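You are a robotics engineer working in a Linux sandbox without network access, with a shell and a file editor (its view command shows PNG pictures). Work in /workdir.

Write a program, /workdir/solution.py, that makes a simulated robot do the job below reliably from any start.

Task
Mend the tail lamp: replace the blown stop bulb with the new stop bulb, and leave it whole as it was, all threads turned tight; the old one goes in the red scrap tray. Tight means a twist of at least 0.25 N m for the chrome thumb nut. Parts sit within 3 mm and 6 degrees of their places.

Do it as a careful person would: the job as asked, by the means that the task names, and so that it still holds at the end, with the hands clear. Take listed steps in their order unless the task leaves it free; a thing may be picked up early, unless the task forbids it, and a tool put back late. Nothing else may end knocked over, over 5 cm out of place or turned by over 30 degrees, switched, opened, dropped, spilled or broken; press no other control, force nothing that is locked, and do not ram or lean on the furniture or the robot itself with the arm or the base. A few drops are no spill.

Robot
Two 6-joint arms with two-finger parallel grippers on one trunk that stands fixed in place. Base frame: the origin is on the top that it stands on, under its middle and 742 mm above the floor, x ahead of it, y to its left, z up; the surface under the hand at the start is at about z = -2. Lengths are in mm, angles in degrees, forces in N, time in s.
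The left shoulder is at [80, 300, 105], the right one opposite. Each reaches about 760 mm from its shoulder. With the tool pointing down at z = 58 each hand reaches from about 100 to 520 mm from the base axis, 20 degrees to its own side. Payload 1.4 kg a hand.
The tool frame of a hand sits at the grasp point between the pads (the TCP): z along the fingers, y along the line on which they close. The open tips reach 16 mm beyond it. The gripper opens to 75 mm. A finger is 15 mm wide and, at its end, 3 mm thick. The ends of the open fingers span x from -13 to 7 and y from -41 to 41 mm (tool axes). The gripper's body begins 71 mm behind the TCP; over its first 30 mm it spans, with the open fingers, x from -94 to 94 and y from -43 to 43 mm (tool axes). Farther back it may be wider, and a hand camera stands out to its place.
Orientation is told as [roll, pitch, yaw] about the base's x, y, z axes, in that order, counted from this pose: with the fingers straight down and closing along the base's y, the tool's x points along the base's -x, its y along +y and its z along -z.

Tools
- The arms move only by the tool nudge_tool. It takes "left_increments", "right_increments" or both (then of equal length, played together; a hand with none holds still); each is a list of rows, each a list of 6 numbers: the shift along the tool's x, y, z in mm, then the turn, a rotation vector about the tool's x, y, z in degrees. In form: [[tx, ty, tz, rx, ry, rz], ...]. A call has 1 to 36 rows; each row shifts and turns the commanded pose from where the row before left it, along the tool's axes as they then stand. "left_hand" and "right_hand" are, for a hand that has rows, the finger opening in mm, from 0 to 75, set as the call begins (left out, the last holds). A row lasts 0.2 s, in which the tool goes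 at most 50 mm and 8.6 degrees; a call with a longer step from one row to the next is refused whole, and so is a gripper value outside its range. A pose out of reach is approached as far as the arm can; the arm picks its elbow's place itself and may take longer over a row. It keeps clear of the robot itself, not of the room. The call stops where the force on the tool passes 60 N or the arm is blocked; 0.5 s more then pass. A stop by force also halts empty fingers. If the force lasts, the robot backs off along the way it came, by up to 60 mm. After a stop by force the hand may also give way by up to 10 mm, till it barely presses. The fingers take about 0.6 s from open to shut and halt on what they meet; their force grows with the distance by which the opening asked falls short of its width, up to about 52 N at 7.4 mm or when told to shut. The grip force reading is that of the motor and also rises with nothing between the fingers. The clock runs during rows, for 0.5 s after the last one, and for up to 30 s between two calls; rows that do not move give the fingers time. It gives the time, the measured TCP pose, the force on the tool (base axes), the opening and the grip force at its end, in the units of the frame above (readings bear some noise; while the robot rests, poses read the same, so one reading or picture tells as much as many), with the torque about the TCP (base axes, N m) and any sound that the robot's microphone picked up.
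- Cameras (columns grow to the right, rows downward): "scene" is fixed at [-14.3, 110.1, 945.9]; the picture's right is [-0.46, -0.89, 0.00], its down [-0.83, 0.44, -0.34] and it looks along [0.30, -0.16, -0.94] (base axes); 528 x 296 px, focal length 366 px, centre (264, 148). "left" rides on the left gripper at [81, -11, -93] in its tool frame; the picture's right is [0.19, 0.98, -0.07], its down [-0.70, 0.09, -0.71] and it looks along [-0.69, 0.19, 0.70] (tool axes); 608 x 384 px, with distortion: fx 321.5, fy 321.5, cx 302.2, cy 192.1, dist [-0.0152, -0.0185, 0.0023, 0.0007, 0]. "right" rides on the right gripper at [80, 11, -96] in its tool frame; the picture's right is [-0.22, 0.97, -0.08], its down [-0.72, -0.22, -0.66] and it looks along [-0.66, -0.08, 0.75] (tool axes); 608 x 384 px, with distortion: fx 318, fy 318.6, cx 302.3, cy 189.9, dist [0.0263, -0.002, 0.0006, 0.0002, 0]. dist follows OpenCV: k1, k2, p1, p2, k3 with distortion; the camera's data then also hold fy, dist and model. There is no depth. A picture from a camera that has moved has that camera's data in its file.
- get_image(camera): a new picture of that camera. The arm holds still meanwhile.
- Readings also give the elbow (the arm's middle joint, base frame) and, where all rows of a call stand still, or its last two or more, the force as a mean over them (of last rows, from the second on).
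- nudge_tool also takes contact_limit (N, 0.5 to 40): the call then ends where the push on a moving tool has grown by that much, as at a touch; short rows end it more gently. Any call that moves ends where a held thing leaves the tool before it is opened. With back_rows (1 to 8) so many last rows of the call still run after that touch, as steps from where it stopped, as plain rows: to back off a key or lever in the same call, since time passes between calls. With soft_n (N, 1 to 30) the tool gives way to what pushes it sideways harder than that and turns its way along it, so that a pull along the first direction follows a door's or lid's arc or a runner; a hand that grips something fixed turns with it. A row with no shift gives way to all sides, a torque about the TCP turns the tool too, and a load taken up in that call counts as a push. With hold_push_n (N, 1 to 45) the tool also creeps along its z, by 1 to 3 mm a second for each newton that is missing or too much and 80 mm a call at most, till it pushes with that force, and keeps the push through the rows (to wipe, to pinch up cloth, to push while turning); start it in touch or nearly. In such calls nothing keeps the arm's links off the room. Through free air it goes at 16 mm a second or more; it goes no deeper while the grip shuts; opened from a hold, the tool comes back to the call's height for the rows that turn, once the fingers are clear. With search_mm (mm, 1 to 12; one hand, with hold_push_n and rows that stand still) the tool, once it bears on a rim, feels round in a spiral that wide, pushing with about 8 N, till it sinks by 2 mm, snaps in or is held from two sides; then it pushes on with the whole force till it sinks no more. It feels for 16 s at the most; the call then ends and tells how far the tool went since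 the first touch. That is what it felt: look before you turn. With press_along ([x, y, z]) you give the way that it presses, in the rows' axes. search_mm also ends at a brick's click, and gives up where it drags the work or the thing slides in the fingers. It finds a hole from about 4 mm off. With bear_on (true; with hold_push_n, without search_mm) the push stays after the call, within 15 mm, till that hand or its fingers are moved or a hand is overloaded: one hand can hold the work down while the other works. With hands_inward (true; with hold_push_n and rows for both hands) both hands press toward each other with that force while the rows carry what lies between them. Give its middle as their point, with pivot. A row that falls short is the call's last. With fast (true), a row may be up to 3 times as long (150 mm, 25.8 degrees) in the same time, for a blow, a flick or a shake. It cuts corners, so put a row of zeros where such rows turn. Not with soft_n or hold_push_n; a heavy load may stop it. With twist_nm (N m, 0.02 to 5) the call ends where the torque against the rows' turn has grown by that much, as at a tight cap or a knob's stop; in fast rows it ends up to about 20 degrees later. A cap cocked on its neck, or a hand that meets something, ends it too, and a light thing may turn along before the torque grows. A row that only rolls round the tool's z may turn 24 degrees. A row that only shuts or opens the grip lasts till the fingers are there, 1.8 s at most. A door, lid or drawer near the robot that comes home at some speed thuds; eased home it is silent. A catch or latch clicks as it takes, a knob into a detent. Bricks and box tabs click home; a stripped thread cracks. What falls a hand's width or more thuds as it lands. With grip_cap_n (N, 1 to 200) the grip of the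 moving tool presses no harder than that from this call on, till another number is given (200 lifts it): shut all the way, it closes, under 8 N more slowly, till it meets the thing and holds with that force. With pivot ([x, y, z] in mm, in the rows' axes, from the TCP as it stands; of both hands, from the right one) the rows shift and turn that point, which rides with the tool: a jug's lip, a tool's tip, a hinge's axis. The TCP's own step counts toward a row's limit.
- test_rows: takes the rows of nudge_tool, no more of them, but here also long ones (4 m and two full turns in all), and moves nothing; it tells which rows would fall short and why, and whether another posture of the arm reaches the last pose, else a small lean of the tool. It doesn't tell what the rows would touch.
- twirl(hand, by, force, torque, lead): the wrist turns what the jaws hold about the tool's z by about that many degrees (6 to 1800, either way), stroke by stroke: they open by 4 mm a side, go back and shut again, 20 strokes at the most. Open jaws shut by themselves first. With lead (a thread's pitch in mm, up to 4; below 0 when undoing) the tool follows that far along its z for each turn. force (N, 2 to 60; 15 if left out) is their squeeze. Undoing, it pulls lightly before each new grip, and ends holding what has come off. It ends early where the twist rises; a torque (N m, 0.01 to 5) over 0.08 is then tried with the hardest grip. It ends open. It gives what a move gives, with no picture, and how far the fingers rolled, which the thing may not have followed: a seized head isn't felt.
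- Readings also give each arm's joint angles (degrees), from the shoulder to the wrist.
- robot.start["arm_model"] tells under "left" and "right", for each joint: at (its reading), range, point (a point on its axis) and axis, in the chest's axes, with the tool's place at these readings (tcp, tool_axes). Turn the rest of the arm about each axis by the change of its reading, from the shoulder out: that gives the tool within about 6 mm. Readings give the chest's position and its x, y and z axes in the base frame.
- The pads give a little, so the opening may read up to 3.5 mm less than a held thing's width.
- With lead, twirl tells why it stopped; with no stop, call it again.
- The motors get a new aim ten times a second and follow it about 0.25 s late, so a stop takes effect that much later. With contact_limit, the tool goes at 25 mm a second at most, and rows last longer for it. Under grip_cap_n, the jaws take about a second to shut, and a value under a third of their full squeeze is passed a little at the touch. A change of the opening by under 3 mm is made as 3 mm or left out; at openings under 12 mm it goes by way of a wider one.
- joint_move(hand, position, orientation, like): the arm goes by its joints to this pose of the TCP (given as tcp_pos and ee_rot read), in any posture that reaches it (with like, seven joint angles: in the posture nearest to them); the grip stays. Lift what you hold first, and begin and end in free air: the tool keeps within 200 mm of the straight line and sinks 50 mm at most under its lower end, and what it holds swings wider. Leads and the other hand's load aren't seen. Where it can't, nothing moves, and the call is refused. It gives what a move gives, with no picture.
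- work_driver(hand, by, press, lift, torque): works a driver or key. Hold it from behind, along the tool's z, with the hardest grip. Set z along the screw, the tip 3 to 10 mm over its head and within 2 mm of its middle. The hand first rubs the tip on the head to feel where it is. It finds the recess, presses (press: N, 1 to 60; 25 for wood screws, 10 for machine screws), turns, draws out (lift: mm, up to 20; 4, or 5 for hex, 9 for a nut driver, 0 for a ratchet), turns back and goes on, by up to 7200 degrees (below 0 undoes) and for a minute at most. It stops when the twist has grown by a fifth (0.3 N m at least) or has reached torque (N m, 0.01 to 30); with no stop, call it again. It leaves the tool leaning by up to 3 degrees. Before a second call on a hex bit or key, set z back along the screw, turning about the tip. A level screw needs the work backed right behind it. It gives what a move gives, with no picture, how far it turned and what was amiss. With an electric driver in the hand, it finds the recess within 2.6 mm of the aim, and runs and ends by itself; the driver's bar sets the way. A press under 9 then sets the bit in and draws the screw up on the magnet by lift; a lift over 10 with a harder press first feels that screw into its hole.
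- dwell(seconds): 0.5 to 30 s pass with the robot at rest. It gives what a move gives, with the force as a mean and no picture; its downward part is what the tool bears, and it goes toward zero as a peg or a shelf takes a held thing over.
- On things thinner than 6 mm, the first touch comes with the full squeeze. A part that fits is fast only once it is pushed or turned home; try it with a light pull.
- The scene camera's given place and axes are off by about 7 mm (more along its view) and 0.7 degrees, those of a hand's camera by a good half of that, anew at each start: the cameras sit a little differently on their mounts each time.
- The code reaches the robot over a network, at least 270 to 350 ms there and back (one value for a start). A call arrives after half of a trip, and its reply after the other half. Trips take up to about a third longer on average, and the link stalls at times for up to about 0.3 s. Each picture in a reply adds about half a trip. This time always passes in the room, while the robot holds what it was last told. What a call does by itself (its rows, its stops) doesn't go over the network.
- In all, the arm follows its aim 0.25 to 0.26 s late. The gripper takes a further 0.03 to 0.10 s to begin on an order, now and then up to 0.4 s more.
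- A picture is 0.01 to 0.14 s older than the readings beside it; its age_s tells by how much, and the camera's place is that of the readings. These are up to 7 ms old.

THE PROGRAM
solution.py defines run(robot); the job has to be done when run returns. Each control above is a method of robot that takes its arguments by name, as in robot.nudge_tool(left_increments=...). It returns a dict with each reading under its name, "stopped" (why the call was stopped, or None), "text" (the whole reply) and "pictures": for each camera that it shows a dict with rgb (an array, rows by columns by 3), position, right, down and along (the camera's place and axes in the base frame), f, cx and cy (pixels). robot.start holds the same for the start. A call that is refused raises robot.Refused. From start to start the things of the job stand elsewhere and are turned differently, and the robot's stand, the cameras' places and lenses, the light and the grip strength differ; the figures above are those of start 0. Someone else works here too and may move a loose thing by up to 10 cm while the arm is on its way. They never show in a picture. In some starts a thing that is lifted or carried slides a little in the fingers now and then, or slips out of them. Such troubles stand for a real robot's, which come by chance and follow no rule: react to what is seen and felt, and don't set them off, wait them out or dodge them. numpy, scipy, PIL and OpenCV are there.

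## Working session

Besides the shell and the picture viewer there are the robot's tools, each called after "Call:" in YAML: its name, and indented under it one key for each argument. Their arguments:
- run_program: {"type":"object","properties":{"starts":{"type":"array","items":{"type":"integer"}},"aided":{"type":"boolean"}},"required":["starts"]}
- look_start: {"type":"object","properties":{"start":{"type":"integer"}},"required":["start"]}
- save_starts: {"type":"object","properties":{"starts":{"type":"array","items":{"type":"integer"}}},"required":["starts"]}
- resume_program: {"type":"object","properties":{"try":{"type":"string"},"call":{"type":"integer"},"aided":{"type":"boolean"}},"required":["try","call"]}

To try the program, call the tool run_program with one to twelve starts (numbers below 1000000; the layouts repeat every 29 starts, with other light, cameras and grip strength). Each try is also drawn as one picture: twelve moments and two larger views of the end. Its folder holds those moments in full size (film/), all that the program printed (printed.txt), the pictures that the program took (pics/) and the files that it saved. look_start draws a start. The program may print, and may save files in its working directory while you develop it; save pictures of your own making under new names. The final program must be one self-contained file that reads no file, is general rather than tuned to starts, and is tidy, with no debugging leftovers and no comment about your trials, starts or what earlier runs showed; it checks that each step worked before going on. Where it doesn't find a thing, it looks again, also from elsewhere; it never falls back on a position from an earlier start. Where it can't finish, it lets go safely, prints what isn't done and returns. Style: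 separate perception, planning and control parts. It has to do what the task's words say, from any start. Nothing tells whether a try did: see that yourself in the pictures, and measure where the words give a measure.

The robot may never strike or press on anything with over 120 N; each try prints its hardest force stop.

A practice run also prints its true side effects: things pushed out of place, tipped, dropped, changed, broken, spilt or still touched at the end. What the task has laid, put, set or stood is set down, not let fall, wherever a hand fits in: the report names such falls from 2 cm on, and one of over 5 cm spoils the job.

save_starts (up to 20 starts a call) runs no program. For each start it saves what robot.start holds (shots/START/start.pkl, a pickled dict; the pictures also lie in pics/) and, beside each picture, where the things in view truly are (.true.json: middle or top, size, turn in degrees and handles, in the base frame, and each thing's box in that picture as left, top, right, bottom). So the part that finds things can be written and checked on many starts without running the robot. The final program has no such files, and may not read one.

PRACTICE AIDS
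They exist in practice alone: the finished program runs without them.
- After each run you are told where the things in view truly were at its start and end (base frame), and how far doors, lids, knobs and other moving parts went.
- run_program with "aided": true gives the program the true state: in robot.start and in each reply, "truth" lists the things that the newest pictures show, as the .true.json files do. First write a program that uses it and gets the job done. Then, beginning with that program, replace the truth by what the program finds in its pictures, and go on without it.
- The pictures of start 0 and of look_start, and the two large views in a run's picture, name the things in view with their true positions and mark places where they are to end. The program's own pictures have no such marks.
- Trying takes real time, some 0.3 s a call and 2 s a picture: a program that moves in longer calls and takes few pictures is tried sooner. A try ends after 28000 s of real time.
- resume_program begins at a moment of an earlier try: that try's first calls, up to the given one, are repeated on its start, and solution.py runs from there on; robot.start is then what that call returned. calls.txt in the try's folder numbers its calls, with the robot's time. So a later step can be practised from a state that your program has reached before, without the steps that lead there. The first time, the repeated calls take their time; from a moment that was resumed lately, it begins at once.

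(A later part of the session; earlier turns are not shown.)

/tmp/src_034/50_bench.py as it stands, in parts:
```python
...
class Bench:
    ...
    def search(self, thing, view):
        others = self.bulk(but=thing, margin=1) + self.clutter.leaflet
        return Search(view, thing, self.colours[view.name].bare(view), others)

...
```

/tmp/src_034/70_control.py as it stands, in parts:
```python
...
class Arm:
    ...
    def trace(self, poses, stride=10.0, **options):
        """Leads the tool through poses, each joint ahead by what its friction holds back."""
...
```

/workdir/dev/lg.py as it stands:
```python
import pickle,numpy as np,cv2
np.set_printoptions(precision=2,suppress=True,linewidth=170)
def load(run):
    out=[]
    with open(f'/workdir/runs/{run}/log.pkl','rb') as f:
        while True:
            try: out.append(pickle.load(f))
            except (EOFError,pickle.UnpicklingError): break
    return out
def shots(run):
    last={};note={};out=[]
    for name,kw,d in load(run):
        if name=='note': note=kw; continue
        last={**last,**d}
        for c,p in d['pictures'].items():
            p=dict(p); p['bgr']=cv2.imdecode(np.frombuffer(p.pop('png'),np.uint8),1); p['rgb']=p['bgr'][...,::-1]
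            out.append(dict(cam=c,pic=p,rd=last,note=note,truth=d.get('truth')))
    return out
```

```bash
cd /workdir && cat src/45_view.py | sed -n 1,175p
```

```text
# ======================================================================
# Perception: finding things
# ======================================================================

class View:
    """A picture with its camera's pose on the bench.

    robot is the robot's bulk in the camera's axes, and joints are those of the arm that bears the camera.
    """

    def __init__(self, name, picture, camera, robot=Shape(), joints=None):
        self.name, self.picture, self.camera, self.robot, self.joints = name, picture, camera, robot, joints
        self.shows_load = False

    @bulky
    def hsv(self):
        return cv2.cvtColor(cv2.GaussianBlur(self.picture.rgb, (0, 0), 0.8), cv2.COLOR_RGB2HSV)

    @bulky
    def pallor(self):
        return self.hsv[..., 2] * (1 - self.hsv[..., 1])

    @bulky
    def tint(self):
        """The logarithms of red over green and of green over blue, which shadows hardly change."""
        reach = 3 if self.name == "scene" else 5
        even = cv2.medianBlur(self.picture.rgb, reach)
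        return -np.diff(np.log(cv2.GaussianBlur(even, (0, 0), reach / 5) + 4), axis=2)

    @bulky
    def warmth(self):
        return self.tint.sum(2)

    def pixels(self, points):
        return self.picture.project(apply(inverse(self.camera), points))

    def shows(self, points):
        return self.picture.shows(apply(inverse(self.camera), points))

    def read(self, image, points):
        """The values of an image where the points show, and zero outside it."""
        pixels = (self.pixels(points) + 0.5).astype(int).clip(0, self.picture.size - 1)
        return image[pixels[..., 1], pixels[..., 0]] * self.shows(points)

    def ground(self, pixels, height=0.0):
        """Where the rays through the pixels come down to that height."""
        rays, eye = self.picture.rays(pixels) @ self.camera[:3, :3].T, self.camera[:3, 3]
        return eye + rays * (height - eye[2]) / np.minimum(rays[:, 2:], -0.02)

    def uncovered(self, things, step=4):
        """An image that is zero where the robot or these things show, and one elsewhere."""
        pixels = np.stack(np.meshgrid(*(np.arange(step / 2 - 0.5, n, step) for n in self.picture.size)), -1)
        hidden = (self.robot.at(self.camera) + things).hides(self.ground(pixels.reshape(-1, 2)), self.camera[:3, 3])
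        free = cv2.erode(1 - hidden.reshape(pixels.shape[:2]).astype(np.float32), np.ones((3, 3)))
        return cv2.resize(free, tuple(self.picture.size))

    def coloured(self, hue, spread, saturation):
        return ((1 - ramp(np.abs(wrap(self.hsv[..., 0] - hue)), spread, spread + 5))
                * ramp(self.hsv[..., 1], saturation - 0.08, saturation + 0.08))

    def fit(self, shape, guess, spread, others=Shape(), tries=4):
        """Fits a shape near a pose on the bench; the result's pose is on the bench too."""
        back = inverse(self.camera)
        spread = np.diag(spread) if np.ndim(spread) == 1 else spread
        fit = Fit(self.picture, shape, back @ guess, spread, self.robot + others.at(back), tries)
        fit.pose = self.camera @ fit.place
        return fit


def find_lamp(view):
    """The pose of the whole lamp, from an amber patch with a red one beside it, or None."""
    bright = view.hsv[..., 2] / np.median(view.hsv[..., 2])
    amber = view.coloured(31, 12, 0.64) * ramp(bright, 0.9, 1.3)
    red = view.coloured(357, 17, 0.56)
    top = lattice(np.linspace(-30, 30, 5), (-16, 0, 16), [Housing.PLATE_TOP + 28])
    spots = lattice(range(60, 520, 5), range(-420, 420, 5), [0])
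    shares = view.read(amber, spots[:, None] + np.vstack([ring(r, top[0, 2], corners=8) for r in (8, 18)])).mean(1)
    spots = spots[np.argsort(-shares)[:250]]
    guesses = []
    for yaw in range(0, 360, 6):
        near, far = (spots[:, None] + apply(turn(Z, yaw), top + x * X) for x in (0, 2 * Housing.SOCKET_X))
        scores = view.read(amber, near).mean(1) * view.read(red, far).mean(1)
        guesses += [(score, flat_pose(*spot, yaw) @ shift(Housing.SOCKET_X, 0, -5))
                    for score, spot in zip(scores, spots) if score > 0.25]
    if not guesses:
        return None
    best = max(score for score, _ in guesses)
    mean = np.mean([guess for score, guess in guesses if score > 0.85 * best], axis=0)
    fit = view.fit(Lamp(np.eye(4)).shape(), flat_pose(*mean[:3, 3], heading(mean[:3, 0])), [6, 6, 15, 1, 1, 4])
    if fit.match < 0.3:
        return None
    middle = view.ground(view.pixels(apply(fit.pose, 60 * Z)), 55)[0]
    return flat_pose(middle[0], middle[1], -5, heading(fit.pose[:3, 0]))


class BenchColour:
    """The tint of the bare bench in one camera."""

    def __init__(self, views, things):
        points = lattice(range(80, 360, 8), range(-480, 480, 8), [0])
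        tints = np.vstack([np.stack([view.read(view.tint[..., k], points) for k in (0, 1)], 1)
                           [view.read(view.uncovered(things), points) > 0.99] for view in views])
        self.mean, self.weight = np.median(tints, axis=0), np.eye(2) / 0.04 ** 2
        for _ in range(4):
            usual = tints[self._oddness(tints) < 2.6]
            self.mean = usual.mean(0)
            values, axes = np.linalg.eigh(np.cov(usual.T))
            self.weight = axes / (values + np.square([0.005, 0.025])) @ axes.T

    def _oddness(self, tints):
        return np.sqrt(((tints - self.mean) @ self.weight * (tints - self.mean)).sum(-1))

    def bare(self, view):
        """An image that is one where the bare bench shows."""
        return 1 - ramp(self._oddness(view.tint), 2.7, 4.3)

    def surely_bare(self, view):
        """As bare, without the patches that are brighter than the bench round them, as wooden things are."""
        bare, value = self.bare(view), cv2.GaussianBlur(view.hsv[..., 2], (0, 0), 1)
        shrink = 1 / 4 if view.name == "scene" else 1 / 12
        small = cv2.resize(value * bare + np.median(value[bare > 0.5]) * (1 - bare) if bare.max() > 0.5 else value,
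                           None, fx=shrink, fy=shrink, interpolation=cv2.INTER_AREA)
        usual = cv2.resize(ndimage.percentile_filter(small, 62, 19), tuple(view.picture.size))
        return cv2.blur(bare * (1 - ramp(value / (usual + 1), 1.13, 1.2)), (3, 3))

    def covered(self, view):
        """An image that is true where something shows that is no mere shadow."""
        return self._oddness(view.tint) > 7


class Search:
    """Looks for one loose thing in one view, by its colour and its figure against the bench."""

    def __init__(self, view, thing, bare, others):
        """bare is the image of the bare bench, others the bulk of the other things."""
        self.view, self.thing, self.others = view, thing, others
        self.valid = view.uncovered(others)
        self.tinted = self.valid * thing.colour(view)
        self.like, self.bare = self.tinted * (1 - bare), self.valid * bare
        self.inside, self.around = thing.size * thing.INSIDE, thing.size * thing.AROUND

    def scores(self, place, offsets=np.zeros((1, 3))):
        """From 0 to 1: how well it would match at that pose, moved by each of the offsets."""
        inside, around = (offsets[:, None] + apply(place, points) for points in (self.inside, self.around))
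        like, seen = (self.view.read(image, inside).mean(1) for image in (self.like, self.valid))
        bare, rim = (self.view.read(image, around).mean(1) for image in (self.bare, self.valid))
        return ((like / (seen + 0.03) * (bare + 0.02) / (rim + 0.05)) ** 2 * ramp(seen, 0.15, 0.5)
                * self.thing.likeness(self.view, place, offsets))

    def candidates(self, middle, radius):
        """Rough poses within radius of a point, the best first, each with its score."""
        rest = self.thing.lying()
        spots = np.mgrid[-radius:radius:3.0, -radius:radius:3.0, 0:1].reshape(3, -1).T
        spots = spots[np.linalg.norm(spots, axis=1) < radius] + [middle[0], middle[1], 0]
        heart = spots + apply(rest, self.inside[0]) * Z
        spots = spots[(self.view.read(self.like, heart) > 0.6) & (spots[:, 0] > 20)]
        if np.ptp(self.inside[:, 1]) < 25:
            spots = spots[self.view.read(self.valid - self.bare, spots[:, None] + ring(30, 10)).mean(1) < 0.55]
        spots = spots[np.random.default_rng(0).permutation(len(spots))[:1200]]
        rests = [turn(Z, yaw) @ rest for yaw in range(0, 360, self.thing.YAW_STEP)]
        offsets = np.array([spots - apply(place, self.inside[0]) * (X + Y) for place in rests])
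        scores = np.array([self.scores(place, some) for place, some in zip(rests, offsets)])
        found = []
        while len(found) < 3 and scores.max(initial=0) > 0.25:
            best = np.unravel_index(scores.argmax(), scores.shape)
            near = np.linalg.norm(offsets - offsets[best], axis=2) < 40
            yaws = wrap((np.arange(len(rests)) - best[0]) * self.thing.YAW_STEP)[:, None] + 0 * scores
            top = near & (np.abs(yaws) < 35) & (scores > 0.93 * scores[best])
            found.append((flat_pose(*offsets[top].mean(0), yaws[top].mean()) @ rests[best[0]], scores[best]))
            scores[near] = 0
        return found

    def fit(self, shape, guess):
        spread = self.thing.steadied(spread_about(inverse(pose(guess[:3, :3])), self.thing.DOUBT))
        return self.view.fit(shape, guess, spread, self.others)
```

```bash
cd /workdir && python dev/o.py 036_start219 3 0.8 608x384 402:- 404 414:- 417:- 423:- 435:- 460:- 476:- 490:- 2>&1 | tail -3
```

```text
(no output)
```

View /workdir/dev/m.png

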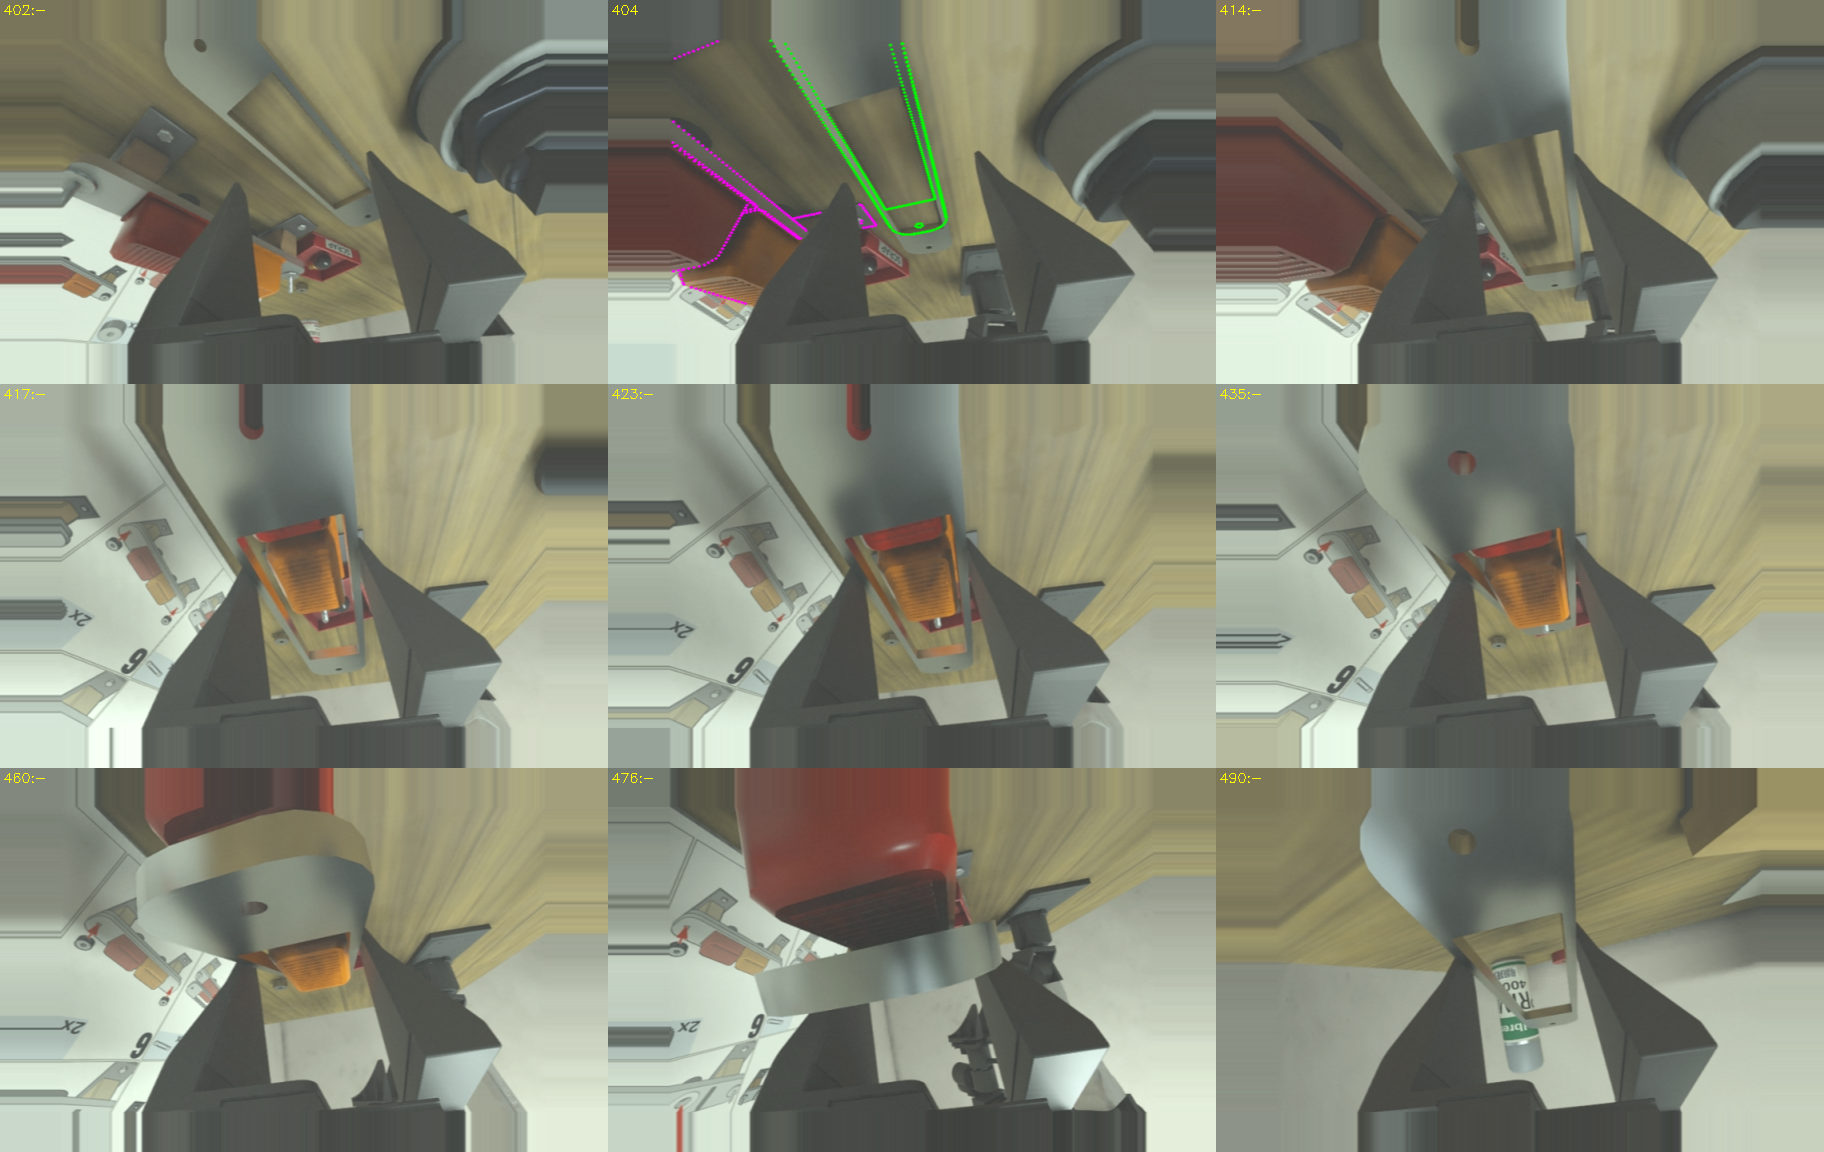

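```bash
cd /workdir && sed -n 175,225p src/45_view.py; grep -n "^class Fit" -A125 src/20_shape.py | cut -d- -f2-
```

```text
        return self.view.fit(shape, guess, spread, self.others)

    def confirm(self, guess):
        """Its exact pose near a guess, or None if it isn't there. If that place is hidden, the guess stands."""
        fit = self.fit(self.thing.shape, guess)
        if fit.count < 35:
            return guess
        return fit.pose if fit.sure and self.has_colour(fit.pose) else None

    def has_colour(self, place):
        """Whether its colour shows at that pose, as far as nothing hides it."""
        points = apply(place, self.inside)
        return self.view.read(self.tinted, points).sum() >= 0.65 * self.view.read(self.valid, points).sum()

    def find(self, middle, radius):
        found = sorted(self.candidates(middle, radius), key=lambda c: distance(c[0], shift(*middle)) / 600 - c[1])
        for guess, _ in found:
            fits = (self.fit(*guise) for guise in self.thing.guises(guess))
            fit = max(fits, key=lambda fit: fit.evidence * (0.5 + self.scores(fit.pose)[0]))
            if fit.sure and fit.merit + 0.3 * self.scores(fit.pose)[0] > self.thing.PROOF:
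                return fit.pose
        return None


class Clutter:
    """How high unknown things stand on the bench, carved out by the rays that reach the bare bench."""

    CELL, CORNER, CELLS = 10.0, np.array([0.0, -720, 0]), (70, 145, 32)
    UNSEEN_HEIGHT, LEAFLET_SLOPE, LEAFLET_WIDTH = 60.0, 1.4, 430.0

    def __init__(self, views, colours, known, stand, lamp):
        """known is the bulk of the things that are tracked one by one; stand and lamp are poses."""
        self.points = self.CORNER + self.CELL * np.moveaxis(np.indices(self.CELLS), 0, -1)
        self.floor = self.points[:, :, 0]
        free, blocked, votes, voters = np.zeros((4, *self.CELLS))
        for view in views:
            seen = view.read(view.uncovered(known), self.points)
            bare = view.read(colours[view.name].surely_bare(view), self.points)
            free += seen * (2 * bare - 1) > 0.7
            blocked += (seen * (1 - 2 * bare) > 0.5) * (0.5 if view.name == "scene" else 1)
            votes, voters = votes + seen * (1 - bare), voters + seen
        solid = (np.cumsum(free, axis=2) == 0) & (blocked > 0)
        heights = (solid * (self.points[..., 2] + self.CELL)).max(2)
        heights = np.minimum(heights, ndimage.grey_opening(heights, 3) + self.UNSEEN_HEIGHT)
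        self.bare = free[..., 0] > 0
        self.unseen = ~self.bare & (blocked[..., 0] < 2)
        heights[self.unseen] = self.UNSEEN_HEIGHT
        ahead, aside, _ = np.moveaxis(apply(inverse(stand), self.floor), -1, 0)
        footplates = (ahead < 125) & (np.abs(np.abs(aside) - 295) < 135)
        self.heights = np.where(footplates, heights.clip(None, self.CELL), heights)
        self.leaflet = self._lean_leaflet(lamp[:3, 3])
192:class Fit:
    """The pose of a shape in the camera's axes that lays its outline on the picture's edges.

    The pose is guess @ from_step(spread @ u), where u has unit variance beforehand.
    screen is what else, in the camera's axes, may hide the shape.
    """

    EDGE_SIGMA = 0.8

    def __init__(self, picture, shape, guess, spread, screen=Shape(), tries=4):
        self.picture, self.shape, self.guess, self.spread, self.screen = picture, shape, guess, spread, screen
        self.place, self.merit, self.match, self.count = guess, -1.0, 0.0, 0
        self.information = np.zeros((6, 6))
        for seed in self._seeds(tries):
            self._refine(seed)

    @property
    def sure(self):
        return self.merit > 0.37

    @property
    def evidence(self):
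        """How much of the picture it explains beyond chance."""
        return (self.merit - 0.2) * (self.count + 10)

    @property
    def doubt(self):
        """The spread that is left."""
        normal = self.spread.T @ self.information @ self.spread + np.eye(self.spread.shape[1])
        return self.spread @ np.linalg.cholesky(np.linalg.inv(normal))

    def _seeds(self, tries):
        """Rough poses from a random search that narrows round by round."""
        trace = Trace(self.picture, self.shape, self.guess, self.screen)
        count = len(trace.pixels)
        if count < 8:
            return []
        seeds = [np.zeros(self.spread.shape[1])]
        some = slice(None, None, 1 + count // 220)
        pixels, motion = trace.pixels[some], trace.motion[some] @ self.spread
        metric = np.einsum("nij,nik->jk", motion, motion) / len(pixels)
        if np.trace(metric) < 1.5 ** 2 or not tries:
            return seeds
        angles = np.arctan2(trace.normals[some, 1], trace.normals[some, 0])
        direction = np.round(angles * Picture.DIRECTIONS / np.pi).astype(int) % Picture.DIRECTIONS
        rng = np.random.default_rng(0)

        def support(batch):
            moved = pixels + (batch @ motion.reshape(-1, len(metric)).T).reshape(len(batch), -1, 2)
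            moved = (moved + 0.5).astype(int).clip(0, self.picture.size - 1)
            return self.picture.nearness[level][direction, moved[..., 1], moved[..., 0]].mean(1, dtype=float)

        best = np.array(seeds)
        for level, reach, keep in ((0, 1e3, 60), (0, 4, 40), (0, 2.5, 30), (1, 1.5, 16), (1, 0.8, tries)):
            scatter = np.linalg.cholesky(np.linalg.inv(metric / reach ** 2 + np.eye(len(metric)) / 1.5))
            trials = np.vstack([best, np.repeat(best, 4000 // len(best), axis=0)])
            trials[len(best):] += rng.normal(size=trials[len(best):].shape) @ scatter.T
            scores = np.hstack([support(batch) for batch in np.array_split(trials, 16)]) - 0.003 * (trials ** 2).sum(1)
            best = []
            while len(best) < keep and scores.max() > -np.inf:
                best.append(trials[scores.argmax()])
                apart = trials - best[-1]
                scores[((apart @ metric) * apart).sum(1) < 2.0 ** 2] = -np.inf
            best = np.array(best)
        return seeds + list(best)

    def _refine(self, u):
        for reach in (3.5, 3, 2.5, 2, 2, 1.5, 1.5, 1.5):
            trace = Trace(self.picture, self.shape, self.guess @ from_step(self.spread @ u), self.screen)
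            if len(trace.pixels) < 8:
                return
            offsets, clarity = self.picture.edges_across(trace.pixels, trace.normals, reach)
            weights = clarity ** 2 / (1 + (offsets / (0.4 * reach)) ** 2) / self.EDGE_SIGMA ** 2
            rows = np.einsum("ni,nij->nj", trace.normals, trace.motion)
            information = rows.T @ (rows * weights[:, None])
            u = u + np.linalg.solve(self.spread.T @ information @ self.spread + np.eye(len(u)),
                                    self.spread.T @ rows.T @ (weights * offsets) - u)
        support = clarity * np.exp(-(offsets / 1.2) ** 2)
        merit = support.sum() / (len(support) + 10) - 0.002 * u @ u
        if merit > self.merit:
            self.place, self.information = self.guess @ from_step(self.spread @ u), information
            self.merit, self.match, self.count = merit, support.mean(), len(support)


def ring(radius, z=0.0, x=0.0, y=0.0, corners=24, phase=0.0):
    a = np.radians(phase) + np.arange(corners) * 2 * np.pi / corners
    return np.c_[x + radius * np.cos(a), y + radius * np.sin(a), np.full(corners, z)]


def oblong(half_x, half_y, z=0.0, radius=0.0):
    """A level rectangle round the z axis, its corners rounded with that radius."""
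    arc = np.radians(np.linspace(0, 90, 6 if radius else 1))
    return np.array([[sx * (half_x - radius) + radius * np.cos(a + k * np.pi / 2),
                      sy * (half_y - radius) + radius * np.sin(a + k * np.pi / 2), z]
                     for k, (sx, sy) in enumerate([(1, 1), (-1, 1), (-1, -1), (1, -1)]) for a in arc])


def block(half_x, half_y, low, high, radius=0.0):
    return Shape.solid(oblong(half_x, half_y, low, radius), oblong(half_x, half_y, high, radius))


def lathed(*profile, **options):
    """A convex solid of revolution through the (radius, z) pairs."""
    return Shape.solid(*(ring(radius, z) for radius, z in profile), **options)


def rod(a, b, radius):
    """The bulk round the line from a to b."""
    normals = unit(np.delete(lattice(*[(-1, 0, 1)] * 3), 13, axis=0))
    return Shape(solids=[np.c_[normals, -np.maximum(normals @ a, normals @ b) - radius]])
```

```bash
cd /workdir && grep -h "^confirm surround" runs/0[23]*/trace.txt | awk '{print $4,$6}' | sort -k2 -n | head -12 | tr '\n' ';'; echo; grep -h "^confirm surround" runs/0[23]*/trace.txt | wc -l; for p in "red lens" "new bulb" "nut"; do echo $p; grep -h "^confirm $p" runs/03*/trace.txt | sed 's/.* \(m[0-9./]*\) score \([0-9.]*\).*/\1 \2/' | sort -k2 -n | head -12 | cut -c1-60| tr '\n' ';'; done; echo; grep -c "^confirm" runs/03*/trace.txt | awk -F: '{s+=$2} END{print s}'; grep "^confirm" runs/03*/trace.txt | python -c "
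import sys,re
import numpy as np
for l in sys.stdin:
    m=re.search(r'yaw \S+ \[([^\]]*)\]',l)
    if m:
        v=np.array(m.group(1).split(),float)
        if np.linalg.norm(v)>5: print(l[5:].replace('/trace.txt:confirm','').strip()[:170])
"; cat dev/all.py
```

```text
m0.36/311 0.0;m0.67/404 0.11;m0.82/305 0.37;m0.83/313 0.38;m0.83/304 0.39;m0.80/321 0.42;m0.88/325 0.47;m0.86/329 0.49;m0.87/329 0.51;m0.50/330 0.53;m0.88/326 0.54;m0.84/443 0.56;
145
red lens
m0.00 0;m0.00 0;m0.00 0;m0.04/198 0.0;m0.13 0;m0.20 0;m0.24 0;m0.27 0;m0.28 0;m0.28 0;m0.29 0;m0.29 0;new bulb
m0.00 0;m0.00 0;m0.00 0;m0.00 0;m0.00 0;m0.00 0;m0.00 0;m0.00 0;m0.00 0;m0.00 0;m0.00 0;m0.00/0 0.0;nut
m0.00/0 0.0;m0.00/0 0.0;m0.09/78 0.0;m0.11/74 0.0;m0.11/75 0.0;m0.38/13 0.0;m0.58/65 0.0;m0.59/11 0.0;m0.60/27 0.06;m0.49/79 0.26;m0.62/73 0.34;m0.60 0.4;
722
030_start137 new bulb 233 m0.64/70 score 0.68 [ 302.  -153.     6.8] tilt 81.0 yaw 143.0 [ 2.  -3.  -4.4]  ERR [-0.3 -2.2 -4.2] ttilt 81
031_start141 new bulb 274 m0.72/72 score 0.28 [ 418.4 -164.8   13.9] tilt 80.9 yaw 115.8 [-1.6 -4.8  1.6]  ERR [-1.   0.7  0.8] ttilt 80
032_start143 new bulb 363 m0.63/73 score 0.88 [ 227.9 -183.4    9.4] tilt 81.1 yaw -49.8 [-2.4 -1.6 -5.4]  ERR [-6.5 -4.1 -2.5] ttilt 81
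032_start167 new bulb 240 m0.74/91 score 0.56 [ 257.9 -438.8   12.8] tilt 81.0 yaw -81.2 [-3.9  3.4  1. ]  ERR [ 0.4 -3.3 -0.8] ttilt 81
034_start175 new bulb 297 m0.77/69 score 0.27 [ 264.4 -174.1   13.1] tilt 80.9 yaw 112.5 [ 4.4 -4.1  1. ]  ERR [ 1.5 -1.3  1.2] ttilt 81
036_start219 surround 404 m0.67/404 score 0.11 [143.  -33.9   0.1] tilt 1.1 yaw -83.8 [22.4 -4.5 -0.8]  ERR [  7.  -55.3  -0.5] ttilt 0
from lg import *
import glob,json,sys,time
exec(''.join(open(f).read() for f in sorted(glob.glob('/workdir/src/*.py'))))
def rpose(d,s): return pose(Rotation.from_euler('xyz',d[s+'_ee_rot'],degrees=True).as_matrix(),d[s+'_tcp_pos'])@FINGERS_DOWN
import gzip
class _U(pickle.Unpickler):
    def persistent_load(s,n): return None if n[0]=='@' else globals()[n]
def state(run,k):
    j=_U(gzip.open(f'/workdir/runs/{run}/step{k}.pkl')).load()[0]; j.planner=Planner(j.bench); return j
@functools.lru_cache(None)
def pics(run):
    rd={}; out={}
    for n,kw,d in load(run):
        rd={**rd,**d}
        if n=='get_image': out[d['n']]=(kw['camera'],d['pictures'][kw['camera']],rd)
    return out
def getview(run,n,bench):
    c,p,rd=pics(run)[n]; p=Picture(dict(p,rgb=cv2.imdecode(np.frombuffer(p['png'],np.uint8),1)[...,::-1])); q={s:Linkage(s).joints_for(rpose(rd,s)) for s in SIDES}
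    v=bench.scene_view(p,q) if c=='scene' else bench.hand_view(c,p,q,rd[c+'_gripper_width'],None); v.rd=rd; return v
_s=open('/workdir/dev/sf.py').read(); exec(_s[_s.index('def draw'):_s.index("exec(open('/workdir/src/30")]); exec(_s[_s.index('def scan'):_s.index('def tagged')])
```

```bash
cd /workdir && cat dev/o.py; cat dev/hook.py | sed -n 1,200p | grep -n -i "fit" | head -30; sed -n 1,135p src/30_parts.py
```

```text
from lg import *
import sys
# o.py run cols scale WxH n[:fitindex,..|-][@x,y] ...   overlays of fits on picture after call n (crop centred on last shown fit)
L=load(sys.argv[1]); cols=int(sys.argv[2]); sc=float(sys.argv[3]); W,H=map(int,sys.argv[4].split('x')); P={}; F={}
for n,kw,d in L:
    if n=='fit': F.setdefault(kw['n'],[]).append(kw)
    elif n=='get_image': P[d['n']]=list(d['pictures'].values())[0]['png']
out=[]
for s in sys.argv[5:]:
    s,*c=s.split('@'); n,*k=s.split(':'); n=int(n); im=cv2.imdecode(np.frombuffer(P[n],np.uint8),1); im=cv2.resize((255*(im/255)**.8).astype(np.uint8),None,fx=sc,fy=sc,interpolation=cv2.INTER_CUBIC if sc>1 else cv2.INTER_AREA)
    fs=F.get(n,[]); fs=fs if not k else [] if k[0]=='-' else [fs[int(i)] for i in k[0].split(',')]
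    for f,col in zip(fs[::-1],[(0,255,0),(255,0,255),(0,255,255),(255,255,0)]*5):
        for p in f['px']: cv2.circle(im,tuple(int(v) for v in ((p+.5)*sc-.5)*16),14,col,-1,cv2.LINE_AA,4)
    m=np.array(list(map(float,c[0].split(','))))*sc if c else (fs[-1]['px'].min(0)+fs[-1]['px'].max(0))/2*sc if fs and len(fs[-1]['px']) and W<im.shape[1] else np.array(im.shape[1::-1])/2
    im=cv2.getRectSubPix(im,(W,H),(float(m[0]),float(m[1]))); cv2.putText(im,s,(3,14),0,.45,(0,255,255),1); out.append(im)
while len(out)%cols: out.append(out[0]*0)
cv2.imwrite('/workdir/dev/m.png',np.vstack([np.hstack(out[i:i+cols]) for i in range(0,len(out),cols)]))
27:def _fit(r,f,pic,shape,guess,spread,screen=Shape(),tries=4):
28:    t=Trace(pic,shape,f.place,screen); dump('fit',dict(n=getattr(pic,'n',0),px=t.pixels.astype(np.float32),match=f.match),{'pictures':{}}); _G['fit']=f; _G['best']=max(_G.get('best',0),f.merit); _G.setdefault('fits',[]).append((round(float(f.match),2),f.count)); del _G['fits'][:-3]
29:_wrap(Fit,'__init__',_fit)
31:_m=lambda:f"m{_G['fit'].match:.2f}/{_G['fit'].count}"
33:_wrap(Bench,'follow_load',lambda r,b,p,v,o:say('inhand',p.name,_G['fits'][-2:],step_between(_G['ih'],p.in_hand),_truth(p,v.camera@inverse(b.calibration.mounts[v.name])@p.in_hand)),lambda b,p,v,o:_G.update(ih=p.in_hand))
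34:_wrap(Bench,'height_in_seat',lambda r,b,p,v,h:say('inseat',p.name,v.picture.n,_m(),'NO' if r is None else '',step_between(p.seat,_G['fit'].pose),_truth(p,_G['fit'].pose)))
# ======================================================================
# Perception: what the things look like. The lamp's make is always the same, but its
# size varies, so all its measures are multiplied by one factor that is found by sight.
# ======================================================================

FINGERS_DOWN = pose(np.diag([-1.0, 1.0, -1.0]))
FINGER_OUTLINE = np.array([[7.21, 16.33, -35], [7.09, 7.21, -12.97], [6.97, 2.41, 13.84], [6.97, -0.32, 13.84],
                           [-3.77, -0.32, 13.93], [-16.63, -0.26, 0], [-34.83, 1.0, -20], [-50.22, 2.05, -37]])


def finger_outline(opening):
    """The edges of both fingers that a hand camera sees, in the tool's axes."""
    one = FINGER_OUTLINE + [0, opening / 2, 0]
    return Shape.line(one, X, closed=False) + Shape.line(one * [1, -1, 1], X, closed=False)


def hand_bulk(opening, pad=0.9):
    """The fingers and the gripper's body as a screen, in the tool's axes."""
    def section(z, back, thick):
        return [[x, y + opening / 2, z] for x in (back - pad, 7.2 + pad) for y in (-0.3 - pad, thick + pad)]
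    sections = [section(14 + pad, -4, 2.4), section(-13, -29, 7.2), section(-56, -76, 26), section(-72, -94, 26)]
    bulk = Shape.solid(oblong(56, 70, -62) - 38 * X, oblong(56, 70, -75) - 38 * X)
    for side in (1, -1):
        for a, b in zip(sections, sections[1:]):
            bulk += Shape.solid(np.array(a + b) * [1, side, 1])
    return bulk.blank()


class Thing:
    """Something on the bench whose make is known; pose is None while its place isn't.

    BOXES hold it. Other things are put down ELBOW_ROOM farther from it than from anything else,
    and it is looked at from STANDOFF farther away.
    """

    ELBOW_ROOM, STANDOFF = 0.0, 0.0
    size, in_hand = 1.0, None

    def __init__(self, name, place=None):
        self.name, self.pose, self.design = name, place, self.outline()

    def outline(self):
        return Shape()

    @property
    def shape(self):
        return self.design.sized(self.size)

    @property
    def boxes(self):
        return self.size * np.array(self.BOXES, float)

    @property
    def middle(self):
        return (self.boxes[:, 0].min(0) + self.boxes[:, 1].max(0)) / 2

    def bulk(self, margin=0.0):
        return Shape(solids=[np.c_[np.vstack([-np.eye(3), np.eye(3)]), np.r_[low, -high] - margin]
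                             for low, high in self.boxes])

    def cloud(self):
        return np.vstack([lattice(*(np.linspace(a, b, 2 + int((b - a) / 18)) for a, b in box.T)) for box in self.boxes])

    def distance(self, points):
        boxes = self.boxes
        beyond = np.abs(apply(inverse(self.pose), points)[..., None, :] - boxes.mean(1)) - np.ptp(boxes, axis=1) / 2
        return (np.linalg.norm(beyond.clip(0), axis=-1) + beyond.max(-1).clip(None, 0)).min(-1)


class Housing(Thing):
    """What is bolted to the bench. Its frame lies on the bench under its middle, x toward the red lens."""

    STUD_X, SOCKET_X, PLATE_TOP = 115.0, 39.65, 49.85
    BOXES = [((-125, -24, 0), (125, 24, PLATE_TOP)), ((7, -17, 0), (13, 17, 55)), ((66, -17, 0), (73, 17, 55)),
             ((69, -55, 0), (110, 55, 7)), ((-110, -55, 0), (-69, 55, 7)),
             ((112, -3, 0), (118, 3, 73)), ((-118, -3, 0), (-112, 3, 73))]

    def outline(self):
        shape = block(125.2, 23.95, 40, self.PLATE_TOP, 14.5) + Shape.line(ring(16.95, self.PLATE_TOP, self.SOCKET_X))
        foot = Shape.line(oblong(19.55, 54.55, 3.2)) + block(13, 21, 0, 45).blank()
        foot += Shape.line(ring(5, 7.5, y=41.7)) + Shape.line(ring(5, 7.5, y=-41.7))
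        stud = Shape.line(ring(11.1, 52.5)) + lathed((2.5, 52.5), (2.5, 72.3), (2, 73), crease=100)
        rib = Shape.solid(oblong(3.1, 16.8, self.PLATE_TOP), oblong(3.1, 16.8, 55.7), crease=100)
        for end in (1, -1):
            shape += foot.at(shift(end * 89.65)) + stud.at(shift(end * self.STUD_X))
            shape += rib.at(shift(self.SOCKET_X + end * 30.1))
        return shape


class Loose(Thing):
    """A thing that is searched for. Its frame lies in the middle of its underside.

    INSIDE are points within it, and AROUND points beside which the bench shows.
    WAYS turns about z count as the same pose. It is tried in steps of YAW_STEP, which finds it to within DOUBT.
    Its edges and its colour together have to score more than PROOF.
    """

    WAYS, YAW_STEP, DOUBT, PROOF = 1, 6, (4, 4, 2.2, 0.5, 0.5, 8), 0.46
    fallen = False

    def guises(self, guess):
        """The shapes and poses that it may have where something like it shows."""
        return [(self.shape, guess)]

    def colour(self, view):
        """An image that is one where its colour shows."""
        return 1 - view.coloured(355, 12, 0.55)

    def likeness(self, view, place, offsets):
        """From 0 to 1: whether marks of its own show at that pose, moved by each of the offsets."""
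        return 1.0

    def lying(self):
        """Its pose at rest on the point of the bench under it."""
        return np.eye(4)

    def steadied(self, spread):
        """That spread without any turn about its axis, if it is round."""
        return spread * np.c_[[1, 1, 1, 1, 1, self.WAYS == 1]]

    def alike(self, place):
        return [place @ turn(Z, 360 * k / self.WAYS) for k in range(self.WAYS)]

    def turn_up(self, place):
        """Notes where it was found. Its ends look alike, so it is taken to lie the way round that it lay."""
        reverse = self.WAYS == 1 and self.pose is not None and np.sum(place[:3, :2] * self.pose[:3, :2]) < 0
        self.pose = place @ turn(Z, 180 * reverse)


class Tray(Loose):
    """The red scrap tray; its length and width vary on their own."""

    FLOOR, STANDOFF, DOUBT = 4.0, 45.0, (10, 10, 0.4, 0.6, 0.6, 12)
    BOXES = [((-60, -49, 0), (60, 49, FLOOR)), ((-60, -49, 0), (-47, 49, 28)), ((47, -49, 0), (60, 49, 28)),
             ((-60, -49, 0), (60, -37, 28)), ((-60, 37, 0), (60, 49, 28))]
```

```bash
cd /workdir && cat src/70_control.py
```

```text
# ======================================================================
# Control: the arms
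# ======================================================================

class Link:
    """The calls to the robot, and its latest readings."""

    def __init__(self, robot):
        self.robot, self.readings = robot, dict(robot.start)

    def call(self, name, **arguments):
        try:
            reply = getattr(self.robot, name)(**arguments)
        except self.robot.Refused as refusal:
            raise Trouble(f"{name} was refused: {refusal}") from None
        self.readings.update(reply)
        return reply

    def picture(self, camera):
        return Picture(self.call("get_image", camera=camera)["pictures"][camera])


class Arm:
    """Moves one hand to true poses, through its calibrated linkage.

    aim holds the commanded joints. A joint sticks until its aim is BREAKAWAY ahead, and then jumps.
    Held back, it presses by STIFFNESS, in N m a degree.
    """

    STILL = [0.0] * 6
    BREAKAWAY = np.array([0.2, 0.65, 0.4, 0.36, 0.32, 0.42])
    STIFFNESS = np.array([1.4, 1.4, 1.4, 0.175, 0.175, 0.175])
    SWING, SHOULDER, ELBOW, WRIST, _, ROLL = np.eye(6)

    def __init__(self, link, side):
        self.link, self.side = link, side
        self.nominal = self.linkage = Linkage(side)
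        self.aim, self.play, self.load = self.joints, np.zeros(6), None

    def reading(self, name):
        return np.array(self.link.readings[f"{self.side}_{name}"], float)

    @property
    def read_pose(self):
        axes = Rotation.from_euler("xyz", self.reading("ee_rot"), degrees=True).as_matrix()
        return pose(axes, self.reading("tcp_pos")) @ FINGERS_DOWN

    @property
    def joints(self):
        return self.nominal.joints_for(self.read_pose)

    @property
    def pose(self):
        return self.pose_at(self.joints)

    @property
    def opening(self):
        return float(self.reading("gripper_width"))

    def pose_at(self, q):
        return self.linkage.tool_pose(q) @ from_step(self.play)

    def joints_for(self, tool):
        return self.linkage.joints_for(tool @ inverse(from_step(self.play)))

    # ------------------------------------------------------------------ in free air

    def nudge(self, rows, opening=None, bearing=False, **options):
        """Plays rows. bearing tells that the hand may be held back by what it touches."""
        options[f"{self.side}_increments"] = [[round(float(v), 4) for v in row] for row in rows]
        if opening is not None:
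            options[f"{self.side}_hand"] = float(np.clip(opening, 0, 75))
        reply = self.link.call("nudge_tool", **options)
        reply["cut short"] = bool(reply["stopped"]) or "out of reach" in reply["text"]
        if reply["cut short"] or not (bearing or np.abs(self.aim - self.joints).max() > 5):
            self.accept_sag()
        if self.load and self.opening < self.load.width / 2:
            part = self.let_go()
            part.go_astray()
            raise Trouble(f"the {part.name} slipped out of the fingers")
        return reply

    def accept_sag(self):
        """Counts what the joints trail by, beyond their friction, as lasting."""
        self.aim = self.joints + (self.aim - self.joints).clip(-self.BREAKAWAY, self.BREAKAWAY)

    def follow(self, path, stride=30.0, rest=0, **options):
        """Runs through the joint readings in path, at most stride mm a row."""
        rows, aims = [], [self.aim]
        for goal in path + path[-1:] * rest:
            for count in itertools.count(1):
                leg = np.linspace(aims[-1], goal, count + 1)
                poses = [self.nominal.tool_pose(q) for q in leg]
                steps = np.array([step_between(a, b) for a, b in zip(poses, poses[1:])])
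                if (np.linalg.norm(steps.reshape(-1, 2, 3), axis=2) <= [stride, min(8.0, stride)]).all():
                    break
            rows, aims = rows + list(steps), aims + list(leg[1:])
        for first in range(0, len(rows), 36):
            self.aim = aims[min(first + 36, len(rows))]
            reply = self.nudge(rows[first:first + 36], **options)
            if reply["cut short"]:
                break
        return reply

    def trace(self, poses, stride=10.0, **options):
        """Leads the tool through poses, each joint ahead by what its friction holds back."""
        path, last, lead = [], self.joints, (self.aim - self.joints).clip(-self.BREAKAWAY, self.BREAKAWAY)
        for tool in poses:
            q = self.joints_for(tool)
            lead = np.clip(lead + 3 * (q - last), -0.7 * self.BREAKAWAY, 0.7 * self.BREAKAWAY)
            path.append(q + lead)
            last = q
        return self.follow(path, stride, **options)

    def line(self, goal, stride=10.0, **options):
        """Moves the tool straight to a pose."""
        start = self.pose
        step = step_between(start, goal)
        count = 1 + int(max(np.linalg.norm(step[:3]) / min(12, 3 * stride), np.linalg.norm(step[3:]) / 7))
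        return self.trace([start @ from_step(step * k / count) for k in range(1, count + 1)], stride, **options)

    def creep(self, change, **options):
        """Turns some joints a little, through their friction; the others stay stuck."""
        way, lead = np.sign(change), self.aim - self.joints
        wanted = self.joints + change + way * np.maximum(way * lead, 0.55 * self.BREAKAWAY)
        self.follow([np.where(way, wanted, self.aim)], 2.5, rest=1, **options)

    def settle(self, goal, within=1.0, tries=4):
        """Brings the tool to rest within so many millimetres and degrees of a pose."""
        for _ in range(tries):
            if np.linalg.norm(step_between(self.pose, goal).reshape(2, 3), axis=1).max() < within:
                break
            error = self.joints_for(goal) - self.joints
            self.creep(error * (np.abs(error) > 0.3 * self.BREAKAWAY))

    def dip(self, goal, depth):
        """Lines the load up just above a pose, and dips it that far beyond with the shoulder alone."""
        part = self.load
        outward = turn(Z, -heading(goal[:3, 3] - self.linkage.foot[:3, 3]))

        def miss(q):
            """How far its tip has to go outward, sideways and up, and its ends round."""
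            place = self.pose_at(q) @ part.in_hand
            twist = np.radians(wrap(heading(goal[:3, 0]) - heading(place[:3, 0])))
            return np.r_[apply(outward, apply(goal, part.tip) - apply(place, part.tip)), twist * part.SPAN]

        def cure(q, error, chosen, outward_joint=self.WRIST):
            joints = np.array([outward_joint, self.SWING, self.SHOULDER, self.ROLL])[chosen]
            slopes = np.array([miss(q) - miss(q + 0.1 * joint) for joint in joints]).T * 10
            return np.linalg.solve(slopes[chosen], error[chosen]) @ joints

        for tries in range(16):
            q = self.joints
            gap, error = -miss(q)[2], miss(q + cure(q, miss(q), [2]))
            amiss = np.abs(error) > part.PRECISION * (1 + tries / 10)
            if not amiss.any():
                break
            error[2], amiss[2] = 4 - gap, True
            change = cure(q, 0.7 * error, amiss, self.WRIST if tries % 6 < 4 else self.ELBOW)
            self.creep(change * (1 - self.SHOULDER) if 2.7 < gap < 6.5 else change)
        self.creep(cure(self.joints, miss(self.joints) - depth, [2]), bearing=True)

    # ------------------------------------------------------------------ in touch

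    def ease(self):
        """Takes back the push with which the hand bears on something."""
        self.follow([self.joints], 4)

    def rub(self, push=3.0, pull=1.8):
        """Bears lightly on the load's tip and pulls it round, harder and harder, so that it slides in."""
        part, q = self.load, self.joints
        here, *near = (apply(self.pose_at(p) @ part.in_hand, part.tip) for p in [q, *(q + 0.1 * np.eye(6))])
        give = np.degrees(np.array(near) - here) / 100 / self.STIFFNESS[:, None]
        twist = self.ROLL * part.SPAN / 45
        path = [self.aim + give @ [k * pull * np.cos(25 * k), k * pull * np.sin(25 * k), -push]
                + twist * np.sin(15 * k) * k for k in np.linspace(0.1, 1, 28)]
        self.follow(path + [self.aim - give @ Z], 12, rest=1, bearing=True)

    def bear_down(self, force):
        """Pushes straight down until a sound is heard or that force is reached, then eases off."""
        start, aim, depth = self.pose, self.aim, 0.0
        for _ in range(8):
            depth += np.clip(force - self.reading("force")[2], 4, 16)
            reply = self.trace([raised(start, -depth)], 4, bearing=True, rest=2)
            if reply["cut short"] or reply.get("heard") or self.reading("force")[2] > force:
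                break
        self.follow([aim], 6, rest=1, bearing=True)

    def tug(self):
        """Pulls lightly upward. Tells whether what the fingers hold came along; if not, eases off."""
        start, aim = self.pose, self.aim
        self.line(raised(start, 8), 4, bearing=True, rest=1)
        if self.pose[2, 3] > start[2, 3] + 4:
            return True
        self.follow([aim], 8, bearing=True)
        return False

    # ------------------------------------------------------------------ fingers

    def set_fingers(self, opening):
        self.nudge([self.STILL], opening)

    def grip(self, force):
        self.nudge([self.STILL] * 4, 0.0, bearing=True, grip_cap_n=float(force))
        return self.opening

    def take_up(self, part):
        """Notes that the part now goes with the hand, in the middle between its fingers."""
        in_hand = inverse(self.pose) @ part.pose
        self.load, part.in_hand, part.seated = part, shift(y=-in_hand[1, 3]) @ in_hand, False

    def let_go(self):
        part, self.load = self.load, None
        part.pose, part.in_hand = self.pose @ part.in_hand, None
        return part
```

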